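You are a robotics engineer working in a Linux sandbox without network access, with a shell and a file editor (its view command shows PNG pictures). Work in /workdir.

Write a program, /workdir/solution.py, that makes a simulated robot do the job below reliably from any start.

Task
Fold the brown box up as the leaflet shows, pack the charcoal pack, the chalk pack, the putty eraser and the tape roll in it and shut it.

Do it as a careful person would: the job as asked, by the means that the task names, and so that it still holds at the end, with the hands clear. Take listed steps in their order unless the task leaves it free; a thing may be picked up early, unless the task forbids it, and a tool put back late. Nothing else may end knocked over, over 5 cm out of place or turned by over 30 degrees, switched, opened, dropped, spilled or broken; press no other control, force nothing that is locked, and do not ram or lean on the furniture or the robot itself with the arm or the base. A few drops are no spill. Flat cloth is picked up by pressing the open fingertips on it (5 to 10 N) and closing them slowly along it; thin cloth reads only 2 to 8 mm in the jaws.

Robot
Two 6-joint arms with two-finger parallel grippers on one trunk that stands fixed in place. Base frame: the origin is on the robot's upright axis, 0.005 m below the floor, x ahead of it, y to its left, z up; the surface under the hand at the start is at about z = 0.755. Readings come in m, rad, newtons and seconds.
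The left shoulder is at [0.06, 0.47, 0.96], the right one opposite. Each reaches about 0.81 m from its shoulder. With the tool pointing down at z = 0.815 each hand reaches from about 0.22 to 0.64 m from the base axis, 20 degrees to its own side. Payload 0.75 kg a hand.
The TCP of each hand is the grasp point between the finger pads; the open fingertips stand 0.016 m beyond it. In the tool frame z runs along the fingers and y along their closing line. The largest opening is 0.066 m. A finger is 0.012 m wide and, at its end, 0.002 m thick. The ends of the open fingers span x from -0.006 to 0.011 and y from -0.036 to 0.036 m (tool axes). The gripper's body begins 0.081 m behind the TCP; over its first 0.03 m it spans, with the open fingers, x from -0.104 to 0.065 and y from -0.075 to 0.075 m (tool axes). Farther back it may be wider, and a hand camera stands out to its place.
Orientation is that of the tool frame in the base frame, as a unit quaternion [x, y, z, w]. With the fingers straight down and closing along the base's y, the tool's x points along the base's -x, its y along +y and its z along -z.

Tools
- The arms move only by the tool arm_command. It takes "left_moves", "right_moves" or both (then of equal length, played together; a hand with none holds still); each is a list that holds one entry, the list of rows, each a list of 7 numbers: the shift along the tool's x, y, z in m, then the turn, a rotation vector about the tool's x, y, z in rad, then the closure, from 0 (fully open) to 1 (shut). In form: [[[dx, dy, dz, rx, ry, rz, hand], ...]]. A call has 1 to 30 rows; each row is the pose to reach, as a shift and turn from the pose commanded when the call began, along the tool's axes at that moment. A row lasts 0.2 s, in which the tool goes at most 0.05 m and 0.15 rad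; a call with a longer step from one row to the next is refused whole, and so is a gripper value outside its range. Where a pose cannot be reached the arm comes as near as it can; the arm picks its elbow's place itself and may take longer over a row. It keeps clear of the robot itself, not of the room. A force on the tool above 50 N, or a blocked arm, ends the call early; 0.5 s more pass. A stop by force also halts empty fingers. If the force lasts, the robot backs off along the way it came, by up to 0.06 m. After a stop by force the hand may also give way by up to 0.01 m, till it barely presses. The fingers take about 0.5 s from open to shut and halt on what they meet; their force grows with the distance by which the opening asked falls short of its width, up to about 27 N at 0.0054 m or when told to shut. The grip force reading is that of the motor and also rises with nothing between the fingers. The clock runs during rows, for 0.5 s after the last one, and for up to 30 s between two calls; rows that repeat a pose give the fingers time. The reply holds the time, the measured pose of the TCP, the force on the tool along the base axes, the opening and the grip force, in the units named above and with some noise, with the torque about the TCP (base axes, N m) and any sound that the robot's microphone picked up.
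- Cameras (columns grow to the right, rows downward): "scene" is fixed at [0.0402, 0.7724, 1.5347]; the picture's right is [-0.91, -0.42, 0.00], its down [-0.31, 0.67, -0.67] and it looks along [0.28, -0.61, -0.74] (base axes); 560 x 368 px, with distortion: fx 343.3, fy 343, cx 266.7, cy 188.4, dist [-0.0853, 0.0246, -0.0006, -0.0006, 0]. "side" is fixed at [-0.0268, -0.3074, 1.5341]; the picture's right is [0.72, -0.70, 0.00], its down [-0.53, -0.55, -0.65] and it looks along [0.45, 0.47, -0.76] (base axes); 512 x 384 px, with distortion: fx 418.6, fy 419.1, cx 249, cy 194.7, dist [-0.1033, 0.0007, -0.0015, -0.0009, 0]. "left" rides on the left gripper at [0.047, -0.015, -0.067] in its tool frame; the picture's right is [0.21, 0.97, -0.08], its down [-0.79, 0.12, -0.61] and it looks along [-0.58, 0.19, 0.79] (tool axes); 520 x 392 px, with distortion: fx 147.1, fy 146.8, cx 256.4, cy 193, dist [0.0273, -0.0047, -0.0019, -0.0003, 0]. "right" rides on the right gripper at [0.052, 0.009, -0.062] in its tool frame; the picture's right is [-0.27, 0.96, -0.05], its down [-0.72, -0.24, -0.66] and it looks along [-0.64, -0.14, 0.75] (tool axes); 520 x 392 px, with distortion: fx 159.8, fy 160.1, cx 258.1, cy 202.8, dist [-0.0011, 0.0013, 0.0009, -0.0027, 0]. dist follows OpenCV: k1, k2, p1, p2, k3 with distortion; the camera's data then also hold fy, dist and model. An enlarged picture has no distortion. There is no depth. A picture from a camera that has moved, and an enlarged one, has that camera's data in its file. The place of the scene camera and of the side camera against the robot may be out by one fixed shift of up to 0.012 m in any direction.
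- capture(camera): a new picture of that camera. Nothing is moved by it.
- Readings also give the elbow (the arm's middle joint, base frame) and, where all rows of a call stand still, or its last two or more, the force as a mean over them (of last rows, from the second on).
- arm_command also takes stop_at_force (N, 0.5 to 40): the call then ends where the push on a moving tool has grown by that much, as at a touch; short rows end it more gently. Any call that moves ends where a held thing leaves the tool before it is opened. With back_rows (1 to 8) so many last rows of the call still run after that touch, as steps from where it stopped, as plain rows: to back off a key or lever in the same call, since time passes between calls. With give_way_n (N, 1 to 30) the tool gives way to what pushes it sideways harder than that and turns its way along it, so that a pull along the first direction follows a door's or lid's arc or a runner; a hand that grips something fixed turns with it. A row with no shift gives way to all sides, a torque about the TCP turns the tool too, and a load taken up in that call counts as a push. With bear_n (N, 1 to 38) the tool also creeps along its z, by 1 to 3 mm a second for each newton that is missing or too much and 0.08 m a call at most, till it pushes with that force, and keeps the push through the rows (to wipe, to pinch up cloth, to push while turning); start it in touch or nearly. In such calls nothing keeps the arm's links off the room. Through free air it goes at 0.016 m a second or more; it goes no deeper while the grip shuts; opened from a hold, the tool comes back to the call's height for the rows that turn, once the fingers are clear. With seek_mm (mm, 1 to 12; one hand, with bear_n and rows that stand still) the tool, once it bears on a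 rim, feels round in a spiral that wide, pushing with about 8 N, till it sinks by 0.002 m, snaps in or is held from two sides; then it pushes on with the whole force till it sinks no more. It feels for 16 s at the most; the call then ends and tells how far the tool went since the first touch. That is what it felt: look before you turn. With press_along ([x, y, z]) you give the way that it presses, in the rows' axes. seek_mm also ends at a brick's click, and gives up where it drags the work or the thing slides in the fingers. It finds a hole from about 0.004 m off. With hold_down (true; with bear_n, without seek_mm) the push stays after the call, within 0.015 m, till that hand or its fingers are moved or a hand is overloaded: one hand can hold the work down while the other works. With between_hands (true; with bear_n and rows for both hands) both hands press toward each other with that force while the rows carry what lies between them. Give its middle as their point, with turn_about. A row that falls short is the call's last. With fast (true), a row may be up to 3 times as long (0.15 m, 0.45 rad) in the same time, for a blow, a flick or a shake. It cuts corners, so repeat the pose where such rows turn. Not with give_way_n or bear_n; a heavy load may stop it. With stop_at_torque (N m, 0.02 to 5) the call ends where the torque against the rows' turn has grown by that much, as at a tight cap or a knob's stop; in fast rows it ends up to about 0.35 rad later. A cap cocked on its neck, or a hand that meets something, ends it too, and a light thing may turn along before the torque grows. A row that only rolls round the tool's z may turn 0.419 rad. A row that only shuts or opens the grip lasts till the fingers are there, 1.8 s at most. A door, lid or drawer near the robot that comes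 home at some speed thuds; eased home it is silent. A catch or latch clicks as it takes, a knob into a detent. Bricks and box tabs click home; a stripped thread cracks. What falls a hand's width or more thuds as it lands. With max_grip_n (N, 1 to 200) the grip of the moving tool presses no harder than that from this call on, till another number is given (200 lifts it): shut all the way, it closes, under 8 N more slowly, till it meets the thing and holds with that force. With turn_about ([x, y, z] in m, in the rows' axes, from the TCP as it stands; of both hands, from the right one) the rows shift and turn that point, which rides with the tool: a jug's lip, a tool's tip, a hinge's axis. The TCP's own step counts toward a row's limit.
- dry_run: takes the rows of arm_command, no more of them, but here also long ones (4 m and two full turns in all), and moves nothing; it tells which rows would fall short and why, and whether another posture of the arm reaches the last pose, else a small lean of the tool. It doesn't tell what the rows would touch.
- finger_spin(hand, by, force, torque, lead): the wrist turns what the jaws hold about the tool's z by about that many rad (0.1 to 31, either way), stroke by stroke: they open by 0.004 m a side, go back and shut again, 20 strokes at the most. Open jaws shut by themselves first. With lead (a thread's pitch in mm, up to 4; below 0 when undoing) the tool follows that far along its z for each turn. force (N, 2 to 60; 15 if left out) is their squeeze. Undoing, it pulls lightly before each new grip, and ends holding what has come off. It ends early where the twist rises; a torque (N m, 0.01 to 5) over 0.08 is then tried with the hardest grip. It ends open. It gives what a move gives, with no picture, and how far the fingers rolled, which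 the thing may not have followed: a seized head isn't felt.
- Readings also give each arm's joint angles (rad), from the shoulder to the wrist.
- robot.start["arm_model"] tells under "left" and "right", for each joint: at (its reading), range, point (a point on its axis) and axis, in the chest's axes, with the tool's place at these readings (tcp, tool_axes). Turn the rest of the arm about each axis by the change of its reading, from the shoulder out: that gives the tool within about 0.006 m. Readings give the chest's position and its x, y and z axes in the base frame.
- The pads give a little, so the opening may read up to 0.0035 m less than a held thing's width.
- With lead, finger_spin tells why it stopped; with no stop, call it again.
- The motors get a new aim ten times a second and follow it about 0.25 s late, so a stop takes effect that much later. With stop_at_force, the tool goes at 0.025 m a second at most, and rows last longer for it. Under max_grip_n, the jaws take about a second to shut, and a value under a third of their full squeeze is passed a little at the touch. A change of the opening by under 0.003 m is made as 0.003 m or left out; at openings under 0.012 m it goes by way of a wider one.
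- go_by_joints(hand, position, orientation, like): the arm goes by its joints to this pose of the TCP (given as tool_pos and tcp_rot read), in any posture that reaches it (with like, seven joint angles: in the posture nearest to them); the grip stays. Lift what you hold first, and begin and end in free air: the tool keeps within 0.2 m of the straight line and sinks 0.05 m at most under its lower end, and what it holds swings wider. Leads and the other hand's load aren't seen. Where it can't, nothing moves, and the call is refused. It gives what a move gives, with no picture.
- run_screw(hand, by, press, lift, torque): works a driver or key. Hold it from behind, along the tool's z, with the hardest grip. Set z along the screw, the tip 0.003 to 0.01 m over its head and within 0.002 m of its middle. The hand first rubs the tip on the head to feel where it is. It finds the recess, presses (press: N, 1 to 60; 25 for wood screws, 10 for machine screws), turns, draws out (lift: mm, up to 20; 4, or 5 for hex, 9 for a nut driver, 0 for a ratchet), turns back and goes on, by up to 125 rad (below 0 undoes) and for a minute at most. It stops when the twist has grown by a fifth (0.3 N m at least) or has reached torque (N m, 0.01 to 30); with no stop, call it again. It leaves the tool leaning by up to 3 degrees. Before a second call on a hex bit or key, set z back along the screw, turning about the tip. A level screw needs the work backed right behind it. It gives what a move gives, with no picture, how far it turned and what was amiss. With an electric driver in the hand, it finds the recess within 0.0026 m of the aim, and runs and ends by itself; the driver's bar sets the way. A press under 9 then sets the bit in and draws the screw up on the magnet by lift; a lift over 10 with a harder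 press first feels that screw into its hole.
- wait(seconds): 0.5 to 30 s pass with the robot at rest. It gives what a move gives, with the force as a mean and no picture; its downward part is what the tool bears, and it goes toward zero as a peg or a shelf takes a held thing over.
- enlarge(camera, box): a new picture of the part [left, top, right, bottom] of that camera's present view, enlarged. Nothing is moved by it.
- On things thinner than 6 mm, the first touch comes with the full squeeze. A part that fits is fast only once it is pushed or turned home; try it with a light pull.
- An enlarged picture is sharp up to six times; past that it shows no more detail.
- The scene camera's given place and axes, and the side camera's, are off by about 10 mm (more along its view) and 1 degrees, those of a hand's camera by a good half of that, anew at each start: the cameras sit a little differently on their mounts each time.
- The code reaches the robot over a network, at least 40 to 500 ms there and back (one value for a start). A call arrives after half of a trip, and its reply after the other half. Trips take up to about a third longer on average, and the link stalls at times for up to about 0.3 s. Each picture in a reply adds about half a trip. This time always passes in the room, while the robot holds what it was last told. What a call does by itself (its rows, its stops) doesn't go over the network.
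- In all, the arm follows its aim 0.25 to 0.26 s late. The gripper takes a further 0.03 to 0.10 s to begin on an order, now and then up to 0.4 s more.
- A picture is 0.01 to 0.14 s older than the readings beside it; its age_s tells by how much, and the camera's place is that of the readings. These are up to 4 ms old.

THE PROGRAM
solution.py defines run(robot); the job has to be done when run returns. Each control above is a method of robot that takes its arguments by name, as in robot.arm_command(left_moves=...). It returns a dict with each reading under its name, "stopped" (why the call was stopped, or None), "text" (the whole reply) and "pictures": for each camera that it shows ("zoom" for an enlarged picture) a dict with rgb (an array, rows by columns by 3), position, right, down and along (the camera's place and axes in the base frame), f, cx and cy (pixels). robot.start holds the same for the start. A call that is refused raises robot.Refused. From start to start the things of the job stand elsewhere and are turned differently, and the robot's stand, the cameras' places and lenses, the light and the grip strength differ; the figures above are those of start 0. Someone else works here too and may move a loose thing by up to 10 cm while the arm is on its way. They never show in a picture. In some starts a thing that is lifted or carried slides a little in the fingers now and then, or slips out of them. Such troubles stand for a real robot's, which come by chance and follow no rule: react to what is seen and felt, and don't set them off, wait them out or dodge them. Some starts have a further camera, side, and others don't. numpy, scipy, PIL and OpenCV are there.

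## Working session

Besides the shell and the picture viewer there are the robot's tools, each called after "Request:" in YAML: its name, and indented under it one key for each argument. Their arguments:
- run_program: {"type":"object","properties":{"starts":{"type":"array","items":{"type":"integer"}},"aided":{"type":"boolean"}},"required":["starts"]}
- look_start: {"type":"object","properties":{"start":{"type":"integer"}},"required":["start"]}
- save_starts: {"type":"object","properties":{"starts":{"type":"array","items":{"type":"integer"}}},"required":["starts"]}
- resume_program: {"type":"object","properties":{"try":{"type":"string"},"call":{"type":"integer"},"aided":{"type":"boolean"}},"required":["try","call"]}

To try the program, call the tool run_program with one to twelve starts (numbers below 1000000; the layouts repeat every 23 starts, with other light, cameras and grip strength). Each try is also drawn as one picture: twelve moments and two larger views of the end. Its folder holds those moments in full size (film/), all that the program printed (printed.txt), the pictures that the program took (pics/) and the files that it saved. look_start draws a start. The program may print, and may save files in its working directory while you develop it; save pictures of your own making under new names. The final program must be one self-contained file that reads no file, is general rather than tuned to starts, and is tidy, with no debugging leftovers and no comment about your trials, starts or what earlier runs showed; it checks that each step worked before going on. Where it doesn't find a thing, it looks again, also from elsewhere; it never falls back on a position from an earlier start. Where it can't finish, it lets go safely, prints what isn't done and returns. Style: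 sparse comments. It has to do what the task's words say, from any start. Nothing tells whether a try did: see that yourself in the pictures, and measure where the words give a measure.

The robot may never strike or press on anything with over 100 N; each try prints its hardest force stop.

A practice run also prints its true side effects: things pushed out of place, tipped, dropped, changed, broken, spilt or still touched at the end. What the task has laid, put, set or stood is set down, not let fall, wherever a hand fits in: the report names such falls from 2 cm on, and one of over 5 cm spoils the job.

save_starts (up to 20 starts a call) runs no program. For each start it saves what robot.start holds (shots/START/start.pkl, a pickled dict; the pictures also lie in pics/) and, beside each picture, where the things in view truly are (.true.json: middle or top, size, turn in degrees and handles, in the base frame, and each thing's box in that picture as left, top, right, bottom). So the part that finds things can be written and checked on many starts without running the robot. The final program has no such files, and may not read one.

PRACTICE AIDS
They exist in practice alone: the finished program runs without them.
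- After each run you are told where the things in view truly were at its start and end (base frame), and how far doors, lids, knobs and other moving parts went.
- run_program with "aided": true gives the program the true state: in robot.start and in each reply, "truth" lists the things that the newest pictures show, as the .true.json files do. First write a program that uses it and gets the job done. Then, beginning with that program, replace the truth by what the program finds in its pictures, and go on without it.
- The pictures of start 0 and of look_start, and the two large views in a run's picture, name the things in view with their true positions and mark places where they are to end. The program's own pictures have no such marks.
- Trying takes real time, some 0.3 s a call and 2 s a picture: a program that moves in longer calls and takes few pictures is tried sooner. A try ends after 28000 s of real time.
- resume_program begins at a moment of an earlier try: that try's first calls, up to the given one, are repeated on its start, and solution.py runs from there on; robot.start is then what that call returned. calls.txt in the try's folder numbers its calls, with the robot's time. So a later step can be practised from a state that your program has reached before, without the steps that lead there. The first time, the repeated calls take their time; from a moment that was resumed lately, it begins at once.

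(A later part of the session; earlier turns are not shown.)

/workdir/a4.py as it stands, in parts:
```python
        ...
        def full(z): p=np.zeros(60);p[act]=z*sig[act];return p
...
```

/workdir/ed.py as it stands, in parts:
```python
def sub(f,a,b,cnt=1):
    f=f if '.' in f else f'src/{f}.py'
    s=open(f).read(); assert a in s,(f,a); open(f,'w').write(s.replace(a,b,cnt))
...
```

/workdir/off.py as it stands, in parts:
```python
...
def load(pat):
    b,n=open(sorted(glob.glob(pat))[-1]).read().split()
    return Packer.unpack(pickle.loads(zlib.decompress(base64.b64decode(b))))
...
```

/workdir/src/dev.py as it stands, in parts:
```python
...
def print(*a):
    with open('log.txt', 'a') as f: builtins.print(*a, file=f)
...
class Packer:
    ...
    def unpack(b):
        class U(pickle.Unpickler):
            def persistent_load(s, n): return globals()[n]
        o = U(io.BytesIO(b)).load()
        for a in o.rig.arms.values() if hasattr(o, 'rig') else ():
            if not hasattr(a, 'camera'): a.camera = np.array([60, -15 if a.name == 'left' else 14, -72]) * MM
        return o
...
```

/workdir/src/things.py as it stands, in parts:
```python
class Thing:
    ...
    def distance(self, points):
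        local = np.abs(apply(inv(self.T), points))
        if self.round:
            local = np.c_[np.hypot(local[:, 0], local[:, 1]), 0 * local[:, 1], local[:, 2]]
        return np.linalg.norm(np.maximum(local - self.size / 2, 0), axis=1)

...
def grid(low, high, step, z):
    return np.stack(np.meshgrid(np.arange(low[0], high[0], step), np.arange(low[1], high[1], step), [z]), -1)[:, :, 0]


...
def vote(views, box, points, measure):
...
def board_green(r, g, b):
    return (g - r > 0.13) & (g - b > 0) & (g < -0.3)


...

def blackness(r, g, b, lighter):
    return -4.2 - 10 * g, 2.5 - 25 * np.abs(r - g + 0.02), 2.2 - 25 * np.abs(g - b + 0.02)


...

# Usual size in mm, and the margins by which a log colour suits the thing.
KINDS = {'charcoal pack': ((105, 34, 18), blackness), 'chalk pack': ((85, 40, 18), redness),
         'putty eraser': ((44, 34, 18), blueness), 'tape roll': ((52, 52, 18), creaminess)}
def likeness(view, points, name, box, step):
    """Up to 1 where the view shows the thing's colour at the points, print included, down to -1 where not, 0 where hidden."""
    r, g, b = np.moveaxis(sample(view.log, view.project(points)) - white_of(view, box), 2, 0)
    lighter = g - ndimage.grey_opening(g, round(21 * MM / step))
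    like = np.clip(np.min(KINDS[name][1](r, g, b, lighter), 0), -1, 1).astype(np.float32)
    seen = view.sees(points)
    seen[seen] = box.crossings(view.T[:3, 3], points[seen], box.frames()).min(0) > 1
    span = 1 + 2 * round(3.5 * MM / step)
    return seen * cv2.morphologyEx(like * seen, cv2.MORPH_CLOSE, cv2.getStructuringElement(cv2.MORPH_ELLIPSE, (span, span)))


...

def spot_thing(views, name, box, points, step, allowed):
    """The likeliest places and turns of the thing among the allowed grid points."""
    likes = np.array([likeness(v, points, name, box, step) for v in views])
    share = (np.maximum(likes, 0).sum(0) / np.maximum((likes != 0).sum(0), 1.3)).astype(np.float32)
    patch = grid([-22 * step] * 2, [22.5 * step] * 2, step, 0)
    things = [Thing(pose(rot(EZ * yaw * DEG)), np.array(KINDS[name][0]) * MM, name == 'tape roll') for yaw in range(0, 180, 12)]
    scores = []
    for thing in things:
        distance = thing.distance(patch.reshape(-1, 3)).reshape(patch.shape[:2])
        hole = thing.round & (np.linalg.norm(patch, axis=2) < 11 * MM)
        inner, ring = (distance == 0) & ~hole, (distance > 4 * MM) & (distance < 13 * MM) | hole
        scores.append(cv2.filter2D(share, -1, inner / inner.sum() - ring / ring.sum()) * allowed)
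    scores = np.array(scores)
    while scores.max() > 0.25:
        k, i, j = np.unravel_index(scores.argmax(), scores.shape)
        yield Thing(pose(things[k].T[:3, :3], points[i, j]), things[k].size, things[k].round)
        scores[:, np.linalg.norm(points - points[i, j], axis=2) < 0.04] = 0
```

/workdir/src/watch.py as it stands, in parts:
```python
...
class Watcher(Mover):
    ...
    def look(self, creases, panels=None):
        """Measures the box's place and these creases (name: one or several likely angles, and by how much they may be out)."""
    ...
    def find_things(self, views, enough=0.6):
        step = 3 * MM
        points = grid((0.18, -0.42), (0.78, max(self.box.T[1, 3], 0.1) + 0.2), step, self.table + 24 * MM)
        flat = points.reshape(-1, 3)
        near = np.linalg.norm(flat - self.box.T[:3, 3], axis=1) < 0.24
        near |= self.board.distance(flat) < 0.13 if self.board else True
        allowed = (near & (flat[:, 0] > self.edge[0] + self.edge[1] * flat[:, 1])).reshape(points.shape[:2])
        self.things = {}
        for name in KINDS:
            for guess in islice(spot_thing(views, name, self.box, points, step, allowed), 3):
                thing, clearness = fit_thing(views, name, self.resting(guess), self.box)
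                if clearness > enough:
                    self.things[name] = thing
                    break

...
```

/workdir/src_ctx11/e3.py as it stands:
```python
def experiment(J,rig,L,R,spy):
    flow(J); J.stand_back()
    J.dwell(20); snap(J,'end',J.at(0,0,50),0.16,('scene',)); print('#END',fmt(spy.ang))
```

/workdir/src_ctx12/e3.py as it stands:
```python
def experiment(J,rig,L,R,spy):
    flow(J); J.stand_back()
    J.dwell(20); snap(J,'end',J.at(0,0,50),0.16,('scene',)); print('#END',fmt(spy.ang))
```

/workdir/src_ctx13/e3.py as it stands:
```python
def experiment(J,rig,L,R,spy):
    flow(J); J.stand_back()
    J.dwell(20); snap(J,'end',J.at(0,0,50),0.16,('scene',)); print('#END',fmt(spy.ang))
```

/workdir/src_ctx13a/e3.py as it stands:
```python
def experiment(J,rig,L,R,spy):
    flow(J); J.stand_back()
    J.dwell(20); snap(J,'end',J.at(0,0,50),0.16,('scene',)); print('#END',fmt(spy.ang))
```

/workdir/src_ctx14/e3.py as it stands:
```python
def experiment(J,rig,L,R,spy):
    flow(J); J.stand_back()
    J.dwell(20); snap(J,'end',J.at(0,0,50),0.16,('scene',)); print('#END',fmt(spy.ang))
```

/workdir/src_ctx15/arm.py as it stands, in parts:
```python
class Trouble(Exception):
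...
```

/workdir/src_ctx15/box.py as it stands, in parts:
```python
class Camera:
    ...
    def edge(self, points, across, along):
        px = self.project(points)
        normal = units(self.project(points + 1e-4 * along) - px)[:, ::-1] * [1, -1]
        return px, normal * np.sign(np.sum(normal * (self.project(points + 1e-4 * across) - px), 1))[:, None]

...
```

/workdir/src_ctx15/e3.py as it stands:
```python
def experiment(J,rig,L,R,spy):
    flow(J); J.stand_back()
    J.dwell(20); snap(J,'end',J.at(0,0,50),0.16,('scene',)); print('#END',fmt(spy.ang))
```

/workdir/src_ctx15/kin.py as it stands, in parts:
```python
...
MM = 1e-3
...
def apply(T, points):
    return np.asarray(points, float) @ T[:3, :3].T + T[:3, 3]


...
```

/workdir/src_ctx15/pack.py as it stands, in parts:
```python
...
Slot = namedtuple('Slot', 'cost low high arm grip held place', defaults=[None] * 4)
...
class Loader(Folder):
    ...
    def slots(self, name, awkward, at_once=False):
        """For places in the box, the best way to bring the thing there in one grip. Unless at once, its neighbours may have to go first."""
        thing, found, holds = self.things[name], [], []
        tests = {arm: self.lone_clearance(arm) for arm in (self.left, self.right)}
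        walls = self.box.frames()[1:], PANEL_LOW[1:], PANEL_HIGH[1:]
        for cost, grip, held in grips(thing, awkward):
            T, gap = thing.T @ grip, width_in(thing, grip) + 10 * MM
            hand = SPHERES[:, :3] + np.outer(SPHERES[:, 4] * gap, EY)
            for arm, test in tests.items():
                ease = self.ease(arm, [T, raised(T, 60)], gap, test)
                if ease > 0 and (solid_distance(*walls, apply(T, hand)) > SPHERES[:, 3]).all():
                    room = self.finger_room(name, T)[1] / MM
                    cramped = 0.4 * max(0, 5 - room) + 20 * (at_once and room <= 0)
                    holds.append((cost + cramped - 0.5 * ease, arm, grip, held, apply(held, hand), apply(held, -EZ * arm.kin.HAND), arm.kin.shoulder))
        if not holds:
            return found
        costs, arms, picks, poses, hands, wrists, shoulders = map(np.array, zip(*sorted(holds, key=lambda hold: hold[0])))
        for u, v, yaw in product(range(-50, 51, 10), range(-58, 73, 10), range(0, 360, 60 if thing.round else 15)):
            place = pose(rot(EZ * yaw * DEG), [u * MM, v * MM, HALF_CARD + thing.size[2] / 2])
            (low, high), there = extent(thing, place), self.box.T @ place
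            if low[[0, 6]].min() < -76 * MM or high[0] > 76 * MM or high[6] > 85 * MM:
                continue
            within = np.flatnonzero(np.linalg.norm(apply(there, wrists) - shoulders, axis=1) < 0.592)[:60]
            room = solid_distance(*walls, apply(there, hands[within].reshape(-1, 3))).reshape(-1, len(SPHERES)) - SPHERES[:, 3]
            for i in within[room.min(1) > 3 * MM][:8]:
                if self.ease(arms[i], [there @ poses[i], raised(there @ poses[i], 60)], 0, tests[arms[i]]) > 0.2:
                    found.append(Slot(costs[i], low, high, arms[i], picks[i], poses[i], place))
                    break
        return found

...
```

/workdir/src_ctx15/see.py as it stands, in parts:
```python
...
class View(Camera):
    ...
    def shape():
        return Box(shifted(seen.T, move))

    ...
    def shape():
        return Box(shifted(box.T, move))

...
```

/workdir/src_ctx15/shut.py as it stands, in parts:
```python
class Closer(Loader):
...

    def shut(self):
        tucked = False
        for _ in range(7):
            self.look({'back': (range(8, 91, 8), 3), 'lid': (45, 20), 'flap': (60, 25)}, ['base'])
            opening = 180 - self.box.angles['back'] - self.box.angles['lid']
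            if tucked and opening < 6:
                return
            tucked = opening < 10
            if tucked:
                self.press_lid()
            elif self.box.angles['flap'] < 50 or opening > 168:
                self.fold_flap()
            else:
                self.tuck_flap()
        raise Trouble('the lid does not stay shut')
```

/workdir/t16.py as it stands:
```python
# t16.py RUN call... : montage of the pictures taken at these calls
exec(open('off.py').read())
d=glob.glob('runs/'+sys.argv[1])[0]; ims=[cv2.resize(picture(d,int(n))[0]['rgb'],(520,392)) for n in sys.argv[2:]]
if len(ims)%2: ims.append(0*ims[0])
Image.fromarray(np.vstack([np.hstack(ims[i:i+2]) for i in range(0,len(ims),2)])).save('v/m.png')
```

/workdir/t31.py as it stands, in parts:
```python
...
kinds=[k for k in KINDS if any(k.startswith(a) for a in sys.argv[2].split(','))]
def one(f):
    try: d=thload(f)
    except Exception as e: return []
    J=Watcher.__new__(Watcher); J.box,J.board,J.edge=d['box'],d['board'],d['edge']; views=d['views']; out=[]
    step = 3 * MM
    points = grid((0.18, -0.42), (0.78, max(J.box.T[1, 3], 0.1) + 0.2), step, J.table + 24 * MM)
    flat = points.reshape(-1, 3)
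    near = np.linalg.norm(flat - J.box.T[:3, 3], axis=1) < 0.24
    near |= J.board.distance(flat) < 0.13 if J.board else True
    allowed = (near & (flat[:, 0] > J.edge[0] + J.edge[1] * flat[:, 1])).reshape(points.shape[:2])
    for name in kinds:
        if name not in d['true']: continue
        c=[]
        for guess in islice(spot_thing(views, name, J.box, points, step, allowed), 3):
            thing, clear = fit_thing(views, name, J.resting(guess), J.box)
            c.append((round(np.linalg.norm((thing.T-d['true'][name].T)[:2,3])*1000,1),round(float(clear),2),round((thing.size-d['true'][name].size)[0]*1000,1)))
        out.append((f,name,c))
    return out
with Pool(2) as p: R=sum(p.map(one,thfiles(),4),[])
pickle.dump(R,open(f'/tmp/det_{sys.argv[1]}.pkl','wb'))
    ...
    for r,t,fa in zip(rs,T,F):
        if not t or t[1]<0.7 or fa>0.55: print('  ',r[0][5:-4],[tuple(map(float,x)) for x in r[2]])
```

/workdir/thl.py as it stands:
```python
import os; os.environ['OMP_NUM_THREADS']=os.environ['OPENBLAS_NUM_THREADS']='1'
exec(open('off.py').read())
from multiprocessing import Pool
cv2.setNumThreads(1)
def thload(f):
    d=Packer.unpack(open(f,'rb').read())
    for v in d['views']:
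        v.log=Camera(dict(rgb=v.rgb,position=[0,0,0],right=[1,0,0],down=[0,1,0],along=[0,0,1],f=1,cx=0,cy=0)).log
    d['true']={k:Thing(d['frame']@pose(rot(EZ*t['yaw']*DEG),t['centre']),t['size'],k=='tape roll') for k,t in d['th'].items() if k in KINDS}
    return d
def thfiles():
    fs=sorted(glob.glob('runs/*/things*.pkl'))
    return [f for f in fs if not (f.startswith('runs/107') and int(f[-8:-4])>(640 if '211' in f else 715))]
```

```bash
cd /workdir && cat > /tmp/e.py <<'E'
from ed import *
s=open('src/things.py').read()
a=s.index('def blackness'); b=s.index('# Usual size in mm')
s=s[:a]+'''def blackness(r, g, b, step):
    return -4 - 10 * g, 3.5 - 25 * np.abs(r - g + 0.02), 3.6 - 20 * np.abs(r - b + 0.06)


def redness(r, g, b, step):
    return 12 * (r - g) - 3.2, 20 * (g - b) + 3, 10 * r + 9


def blueness(r, g, b, step):
    return 16 * (b - g) - 1.6, 10 * (b - r) - 2.2


def creaminess(r, g, b, step):
    """The tape has nearly the card's hue, but is a narrow band, lighter or yellower than what lies round it."""
    lighter, yellower = (ndimage.white_tophat(x, round(21 * MM / step)) for x in (g, g - b))
    return 25 * (g - b) - 1.8, 4 - 25 * np.abs(r - g - 0.04), np.maximum(10 * lighter - 2.8, np.minimum(25 * yellower - 2.8, 10 * g + 5.5))


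'''+s[b:]
open('src/things.py','w').write(s)
sub('things','''    lighter = g - ndimage.grey_opening(g, round(21 * MM / step))
    like = np.clip(np.min(KINDS[name][1](r, g, b, lighter), 0)''','''    like = np.clip(np.min(KINDS[name][1](r, g, b, step), 0)''')
sub('things','(g - r > 0.13) & (g - b > 0) & (g < -0.3)','(g - r > 0.13) & (g - b > -0.07) & (g < -0.2)')
s=open('t31.py').read()
s=s.replace("def one(f):\n","white0=white_of\nTINTS=[(0,0)] if len(sys.argv)<4 else [(.04,.09),(-.04,-.09),(.04,-.09),(-.04,.09)]\ndef one(f):\n    global white_of\n    f,k=f; tn=TINTS[k%len(TINTS)]; white_of=lambda v,b:white0(v,b)+[-tn[0],0,tn[1]]\n")
s=s.replace("out.append((f,name,c))","out.append((f[:-4]+(str(tn) if tn[0] else '')+'.pkl',name,c))")
s=s.replace("p.map(one,thfiles(),4)","p.map(one,[(f,k) for k,f in enumerate(thfiles()[::int(os.environ.get('EVERY',1))])],4)")
s=s.replace("if not t or t[1]<0.7 or fa>0.55: print","if not t or t[1]<0.62 or r[2][0][0]>9: print")
open('t31.py','w').write(s)
E
PYTHONPATH=. python3 /tmp/e.py && (EVERY=2 python3 t31.py new2 tape,cha,put; EVERY=2 python3 t31.py tint tape,cha,put tint); grep -E "capture|enlarge" runs/108_start227/calls.txt | tail -60 | awk '{printf "%s%s ", $1, substr($4,1,1)}'
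```

```text
charcoal pack 169 true clear pct(0,2,10,50) [0.6  0.69 0.81 0.89] err mean/95/max 2.42 [ 5.96 10.9 ] size 1.3 3.4 false(90,99,100) [0.7  0.9  0.94]
   090_start146/things0046 [(1.8, 0.6, 2.0), (383.7, 0.12, 5.5), (182.7, 0.38, 11.0)]
   090_start146/things0614 [(13.0, 0.77, -15.0), (7.2, 0.94, -5.5), (105.7, 0.59, -18.0)]
   090_start146/things0667 [(13.0, 0.79, -15.0), (7.7, 0.89, -5.0), (105.7, 0.66, -16.0)]
   090_start146/things0718 [(10.9, 0.73, -2.5), (294.4, 0.63, -17.0), (12.3, 0.84, 0.5)]
chalk pack 169 true clear pct(0,2,10,50) [0.63  0.714 0.76  0.9  ] err mean/95/max 2.15 [4.76 6.8 ] size 0.1 1.5 false(90,99,100) [0.72 0.89 0.9 ]
putty eraser 169 true clear pct(0,2,10,50) [0.76  0.844 0.9   0.95 ] err mean/95/max 1.59 [3.16 5.1 ] size -0.4 2.1 false(90,99,100) [0. 0. 0.]
tape roll 169 true clear pct(0,2,10,50) [0.58  0.684 0.77  0.87 ] err mean/95/max 1.45 [2.9 4.4] size 0.1 0.7 false(90,99,100) [0. 0. 0.]
   081_start46/things0563 [(1.5, 0.58, -3.0)]
charcoal pack 169 true clear pct(0,2,10,50) [0.31  0.544 0.73  0.88 ] err mean/95/max 2.53 [ 6.23 10.5 ] size 1.4 3.5 false(90,99,100) [0.726 0.893 0.94 ]
   064_start3/things0988(0.04, 0.09) []
   064_start6/things0929(0.04, 0.09) [(1.8, 0.54, -0.0)]
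   071_start10/things0704(0.04, 0.09) [(1.9, 0.61, -5.5)]
   071_start8/things0670(0.04, 0.09) []
   074_start17/things0621(-0.04, 0.09) [(2.7, 0.61, 0.5), (3.3, 0.68, -2.0), (4.4, 0.62, -2.0)]
   074_start17/things0746(-0.04, -0.09) [(333.1, 0.58, 1.5), (330.5, 0.08, -2.0), (397.5, 0.6, 9.0)]
   074_start7/things0716(0.04, 0.09) []
   081_start60/things0044(0.04, 0.09) []
   081_start62/things0044(0.04, 0.09) []
   081_start65/things0043(-0.04, -0.09) [(9.1, 0.86, 3.5), (9.9, 0.89, -0.5), (8.9, 0.84, 0.0)]
   084_start49/things0648(0.04, 0.09) [(5.1, 0.52, -6.0)]
   084_start50/things0703(0.04, 0.09) []
   087_start119/things0619(0.04, 0.09) []
   090_start119/things0702(0.04, 0.09) []
   090_start146/things0046(-0.04, -0.09) [(383.6, 0.11, 5.0), (3.3, 0.62, 0.0), (192.3, -1.05, 43.5)]
   090_start146/things0614(0.04, -0.09) [(12.0, 0.77, -13.0), (6.3, 0.91, -4.5), (105.3, 0.62, -17.0)]
   090_start146/things0667(-0.04, 0.09) [(12.9, 0.77, -16.5), (5.8, 0.9, -2.5), (421.2, 0.56, -1.0)]
   090_start146/things0718(0.04, 0.09) [(10.5, 0.31, -5.0)]
   090_start153/things0620(0.04, 0.09) [(1.6, 0.51, 1.5)]
   090_start157/things0687(0.04, 0.09) []
   095_start201/things0877(0.04, 0.09) []
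   095_start207/things0890(0.04, -0.09) [(414.3, 0.11, 12.5), (5.8, 0.59, 5.0), (4.3, 0.64, -3.0)]
   095_start209/things0584(0.04, 0.09) []
   095_start210/things0647(0.04, 0.09) []
   101_start209/things0781(0.04, 0.09) []
chalk pack 169 true clear pct(0,2,10,50) [0.57  0.7   0.758 0.89 ] err mean/95/max 2.2 [4.56 6.8 ] size 0.1 1.8 false(90,99,100) [0.692 0.91  0.94 ]
   084_start49/things0648(0.04, 0.09) [(2.8, 0.61, 1.5), (154.9, 0.0, 0.0), (119.5, 0.0, 0.0)]
   101_start210/things0693(-0.04, 0.09) [(3.0, 0.57, -3.0), (381.0, 0.0, 0.0), (340.5, 0.0, 0.0)]
putty eraser 169 true clear pct(0,2,10,50) [0.78 0.85 0.88 0.94] err mean/95/max 1.57 [3.1 5.1] size -0.2 3.0 false(90,99,100) [0. 0. 0.]
tape roll 169 true clear pct(0,2,10,50) [0.58  0.664 0.77  0.86 ] err mean/95/max 1.43 [2.9 4.4] size -0.0 0.7 false(90,99,100) [0. 0. 0.]
   081_start46/things0563(0.04, -0.09) [(1.5, 0.58, -3.0)]
642c 643e 644e 647c 649c 652c 667c 669c 670e 671e 674c 676c 679c 694c 696c 697e 698e 701c 703c 706c 713c 715c 716e 717e 726c 728c 729e 730e 732c 734c 735e 736e 739c 741c 744c 762c 764c 765e 766e 769c 771c 774c 788c 790c 791e 792e 795c 797c 800c 802c 803e 804e 850c 852c 853e 854e 866c 868c 869e 870e 
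```

```bash
cd /workdir && python3 - <<'E'
import pickle, numpy as np
R=pickle.load(open('/tmp/cols.pkl','rb'))
gate={'card':lambda c:c[0]-c[2]>.12,'chalk pack':lambda c:c[0]-c[1]>.15,'putty eraser':lambda c:c[2]-c[0]>.1,'tape roll':lambda c:c[0]-c[2]>.12 and c[1]>-.6,'board':lambda c:c[1]-c[0]>.08,'drape':lambda c:c[0]-c[1]>.12,'charcoal pack':lambda c:c[1]<-.3}
def val(o,k):
    c=np.array([x for x in o.get(k,[]) if gate[k](x)])
    return np.median(np.c_[c[:,0]-c[:,1],c[:,1]-c[:,2],c[:,0]-c[:,2]],0) if len(c) else np.full(3,np.nan)
V={k:np.array([val(o,k) for o in R.values()]) for k in gate}
for k in list(gate)[1:]:
    ok=~np.isnan(V[k][:,0]); s=''
    for i in range(3):
        x,y=V['card'][ok,i],V[k][ok,i]; p=np.polyfit(x,y,1); s+=' | slope %.2f sd %.3f->%.3f'%(p[0],y.std(),(y-np.polyval(p,x)).std())
    print(k,s)
N=np.array(list(R)); rb=V['charcoal pack'][:,2]; o=np.argsort(rb)
print([(int(N[j]),round(float(rb[j]),2),round(float(V['card'][j,2]),2)) for j in list(o[:4])+list(o[-9:])])
E
python3 t16.py 108_start227 728 729 764 765 788 790 && cp v/m.png v/m1.png
```

```text
chalk pack  | slope 0.97 sd 0.087->0.085 | slope 0.31 sd 0.072->0.072 | slope 0.71 sd 0.118->0.116
putty eraser  | slope -0.20 sd 0.049->0.049 | slope 0.21 sd 0.054->0.054 | slope -0.17 sd 0.092->0.092
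tape roll  | slope 0.21 sd 0.028->0.028 | slope 0.55 sd 0.040->0.037 | slope 0.52 sd 0.057->0.055
board  | slope 0.15 sd 0.032->0.032 | slope 0.23 sd 0.028->0.027 | slope 0.31 sd 0.037->0.036
drape  | slope 1.18 sd 0.095->0.093 | slope 0.51 sd 0.048->0.046 | slope 1.08 sd 0.090->0.083
charcoal pack  | slope 0.44 sd 0.029->0.028 | slope 0.36 sd 0.022->0.019 | slope 0.29 sd 0.032->0.031
[(34, -0.17, 0.29), (222, -0.14, 0.31), (13, -0.12, 0.3), (1048, -0.1, 0.33), (1026, -0.01, 0.35), (1044, -0.0, 0.32), (1030, -0.0, 0.32), (6, 0.0, 0.29), (1051, 0.01, 0.41), (1054, 0.03, 0.3), (3, 0.09, 0.4), (29, nan, 0.3), (1020, nan, 0.32)]
```

View /workdir/v/m1.png

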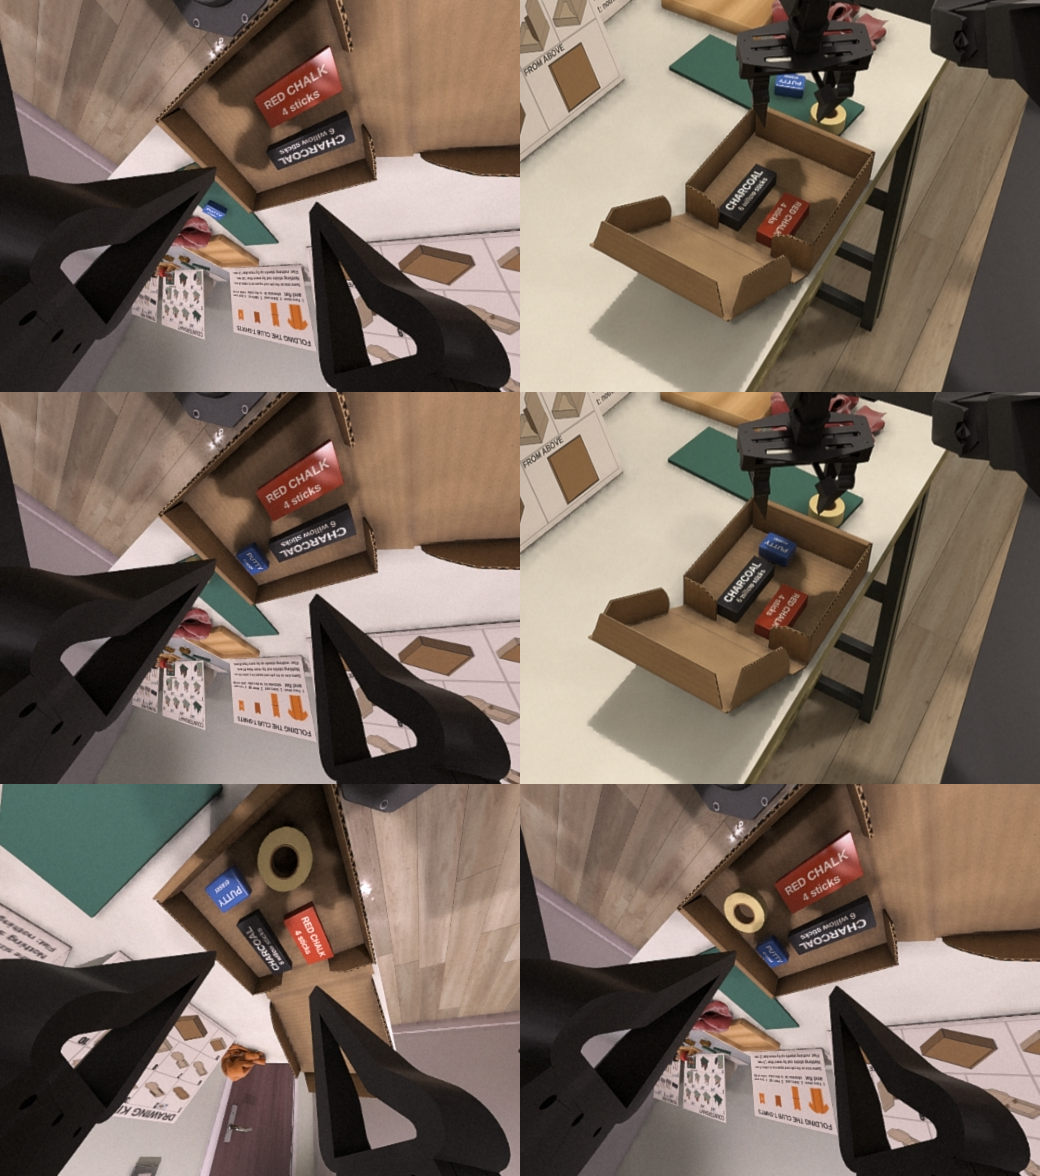

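```bash
cd /workdir && ls runs/108_start227/film | tr '\n' ' '; python3 t16.py 108_start227 792 795 804 850 && cp v/m.png v/m1.png; grep -n "wing" src/box.py | head
```

```text
00_0s.png 01_63s.png 02_123s.png 03_175s.png 04_285s.png 05_447s.png 06_698s.png 07_908s.png 08_1125s.png 09_1317s.png 10_1637s.png 11_1975s.png 64:                ('wing', 'lid', (87.5, 230), -s * EY,
```

View /workdir/v/m1.png

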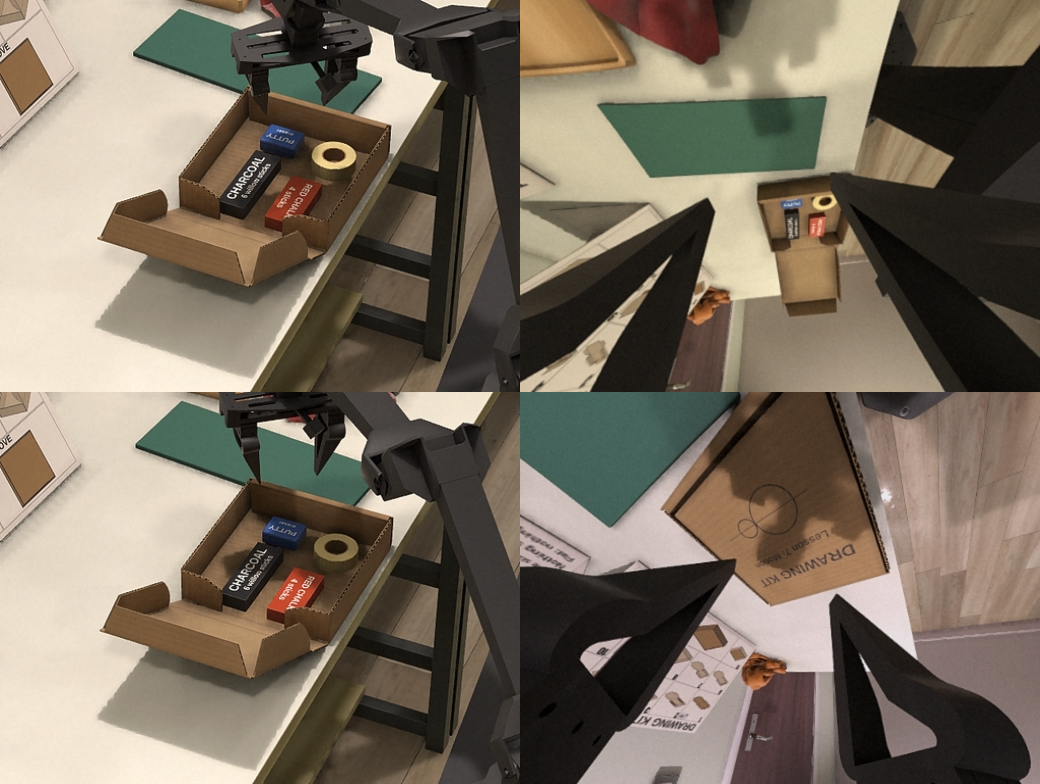

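```bash
cd /workdir && cat > /tmp/e.py <<'E'
from ed import *
sub('things',"20 * (g - b) + 3, 10 * r + 9","20 * (g - b) + np.clip(6 * r + 5.4, 0.8, 3.2)")
sub('things',"np.maximum(10 * lighter - 2.8, np.minimum(25 * yellower - 2.8, 10 * g + 5.5))","np.maximum(10 * lighter - 2.5, np.minimum(25 * yellower - 2.5, 10 * g + 5.5))")
sub('pack','''            if low[[0, 6]].min() < -76 * MM or high[0] > 76 * MM or high[6] > 85 * MM:
                continue
''','''            outmost = max(-low[0], -low[6], high[0]) / MM
            if outmost > 76 or high[6] > 85 * MM:
                continue
''')
sub('pack',"Slot(costs[i], low,","Slot(costs[i] + 0.25 * max(outmost - 70, 0), low,")
sub('shut','''    def shut(self):
        tucked = False
        for _ in range(7):
            self.look({'back': (range(8, 91, 8), 3), 'lid': (45, 20), 'flap': (60, 25)}, ['base'])
            opening = 180 - self.box.angles['back'] - self.box.angles['lid']
''','''    def contents_show(self, views):
        points = apply(self.box.T, grid((-0.08, -0.08), (0.08, 0.09), 4 * MM, 20 * MM))
        return vote(views, self.box, points, lambda r, g, b: (r - g > 0.33) | (b - r > 0.3)).mean() > 0.04

    def measure_opening(self):
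        """Degrees that the lid lacks. The open tray has the outline of a shut box, so a low reading must hide the contents too."""
        for creases, panel in (({'back': (range(8, 91, 8), 3), 'lid': (45, 20)}, 'base'), ({'back': (range(16, 57, 8), 3), 'lid': (20, 15)}, 'lid')):
            views = self.look(creases | {'flap': (60, 25)}, [panel])
            opening = 180 - self.box.angles['back'] - self.box.angles['lid']
            if opening > 50 or not self.contents_show(views):
                return opening
        raise Trouble('the lid is not to be seen')

    def shut(self):
        tucked = False
        for _ in range(7):
            opening = self.measure_opening()
''')
E
PYTHONPATH=. python3 /tmp/e.py && grep -n "^def apply" -A3 src/*.py && grep -n "^def track" -A28 src/see.py | cut -d- -f2- && cat > t34.py <<'E'
exec(open('thl.py').read())
def one(f):
    try: d=Packer.unpack(open(f,'rb').read())
    except Exception: return
    if 'lid' not in d['creases'] or 'flap' not in d['creases'] or d['true'] is None: return
    d=thload(f); box=d['true']
    points = apply(box.T, grid((-0.08, -0.08), (0.08, 0.09), 4 * MM, 20 * MM))
    return round(180-box.angles['back']-box.angles['lid']),round(float(vote(d['views'], box, points, lambda r, g, b: (r - g > 0.33) | (b - r > 0.3)).mean()),3)
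fs=[f for r in glob.glob('runs/0[6-9]*')+glob.glob('runs/1*') for f in sorted(glob.glob(r+'/look*.pkl'))[-5:]]
with Pool(2) as p: R=sorted(r for r in p.map(one,fs,4) if r)
from collections import defaultdict
G=defaultdict(list)
for o,s in R: G[o//10*10].append(s)
for o,s in G.items(): print(o,len(s),min(s),np.median(s),max(s))
E
python3 t34.py;  EVERY=2 python3 t31.py new2 tape,chal
```

```text
src/kin.py:43:def apply(T, points):
src/kin.py-44-    return np.asarray(points, float) @ T[:3, :3].T + T[:3, 3]
src/kin.py-45-
src/kin.py-46-
223:def track(views, box, creases):
    trusted = ~np.any([CARRIED[k] for k in creases] + [np.zeros(len(NAMES))], 0)[EDGE_PANEL]
    guesses = [box] + [search(v, box, (0.024, 0.024), 8 * DEG, 6 * MM)[1] for v in views[:1]]
    found = max((refine(views, g, {}, (12, 7, 4), trusted=trusted) for g in guesses), key=lambda b: agreement(views, b, trusted))
    if agreement(views, found, trusted) < 0.5:
        guesses = [search(v, box, (0.12, 0.12), 40 * DEG, 10 * MM)[1] for v in views]
        found = max([found] + [refine(views, g, {}, (12, 7, 4), trusted=trusted) for g in guesses], key=lambda b: agreement(views, b, trusted))
    several = {name: angles for name, (angles, _) in creases.items() if np.ndim(angles)}
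    spreads = {name: spread for name, (_, spread) in creases.items()}
    if several:
        name = list(creases)[len(several)]
        guesses = [scan(views, found.bent(dict(zip(several, angles))), name, spreads[name]) for angles in product(*several.values())]
        found = max(guesses, key=lambda b: support(views, b, ~trusted))
    for name, spread in spreads.items():
        found = scan(views, found, name, spread)
    return refine(views, found, spreads, (4, 4, 3), (3 * MM, 0.02))
chalk pack 169 true clear pct(0,2,10,50) [0.77 0.86 0.9  0.97] err mean/95/max 1.51 [2.9 4.5] size 1.1 1.4 false(90,99,100) [0.792 0.883 0.89 ]
tape roll 169 true clear pct(0,2,10,50) [0.65  0.694 0.77  0.88 ] err mean/95/max 1.44 [2.9 4.4] size 0.3 0.7 false(90,99,100) [0. 0. 0.]multiprocessing.pool.RemoteTraceback: 
"""
Traceback (most recent call last):
  File "/workdir/t34.py", line 7, in one
    points = apply(box.T, grid((-0.08, -0.08), (0.08, 0.09), 4 * MM, 20 * MM))
                   ^^^^^
AttributeError: 'dict' object has no attribute 'T'
"""

The above exception was the direct cause of the following exception:

Traceback (most recent call last):
  File "/workdir/t34.py", line 10, in <module>
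    with Pool(2) as p: R=sorted(r for r in p.map(one,fs,4) if r)
                                           ~~~~~^^^^^^^^^^
AttributeError: 'dict' object has no attribute 'T'
```

```bash
cd /workdir && cat > /tmp/e.py <<'E'
from ed import *
sub('watch','''        near = np.linalg.norm(flat - self.box.T[:3, 3], axis=1) < 0.24
        near |= self.board.distance(flat) < 0.13 if self.board else True
        allowed = (near & (flat[:, 0] > self.edge[0] + self.edge[1] * flat[:, 1])).reshape(points.shape[:2])
''','''        astray = np.minimum(np.linalg.norm(flat - self.box.T[:3, 3], axis=1) - 0.11, self.board.distance(flat) if self.board else 0.1)
        on_table = flat[:, 0] > self.edge[0] + self.edge[1] * flat[:, 1]
        likely = (on_table * np.select([astray < 0.03, astray < 0.13], [1, 0.7])).reshape(points.shape[:2])
''')
sub('watch','points, step, allowed), 3)','points, step, likely), 3)')
sub('things','''points, step, allowed):
    """The likeliest places and turns of the thing among the allowed grid points."""''','''points, step, likely):
    """The best places and turns of the thing on a grid, weighted by how likely each point is."""''')
sub('things','* allowed)','* likely)')
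s=open('t31.py').read()
a=s.index('    near = np'); b=s.index('    for name in kinds')
s=s[:a]+'''    astray = np.minimum(np.linalg.norm(flat - J.box.T[:3, 3], axis=1) - 0.11, J.board.distance(flat) if J.board else 0.1)
    allowed = ((flat[:, 0] > J.edge[0] + J.edge[1] * flat[:, 1]) * np.select([astray < 0.03, astray < 0.13], [1, 0.7])).reshape(points.shape[:2])
'''+s[b:]
open('t31.py','w').write(s)
E
PYTHONPATH=. python3 /tmp/e.py && sed -i "s/d=thload(f); box=d\['true'\]/box=d['true']; d=thload(f)/" t34.py && python3 t34.py; grep -n "^def support" -A14 src/see.py | cut -d- -f2-
```

```text
-10 40 0.0 0.0 0.0
0 1 0.0 0.0 0.0
40 4 0.0 0.0 0.0
60 1 0.117 0.117 0.117
90 1 0.127 0.127 0.127
100 32 0.142 0.1765 0.201
110 3 0.177 0.179 0.181
120 2 0.155 0.172 0.189
150 6 0.16 0.192 0.21
160 1 0.215 0.215 0.215
170 3 0.18 0.188 0.192
177:def support(views, box, chosen):
    """How well the pictures bear out the chosen edge points: about +1 for each that is found, less for the others."""
    total = 0.0
    for view in views:
        edges = box.contour(view, chosen)
        if len(edges.px):
            g, ok = view.responses(edges, 1)
            total += np.sum(((np.minimum(g, 0.2) * ok).max(1) / 0.2 - 0.15) * np.where(edges.backed, 0.5, 1))
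    return total


def scan(views, box, name, spread):
    chosen = np.flatnonzero(CARRIED[name][EDGE_PANEL])
    chosen = chosen[::1 + len(chosen) // 120]
    steps = np.arange(-3 * spread, 3 * spread + 1, 0.8 if name in ('back', 'lid') else 2.5)
```

```bash
cd /workdir && python3 build.py src/e3.py && python3 -c "import ast;ast.parse(open('solution.py').read())"
```

```text
(no output)
```

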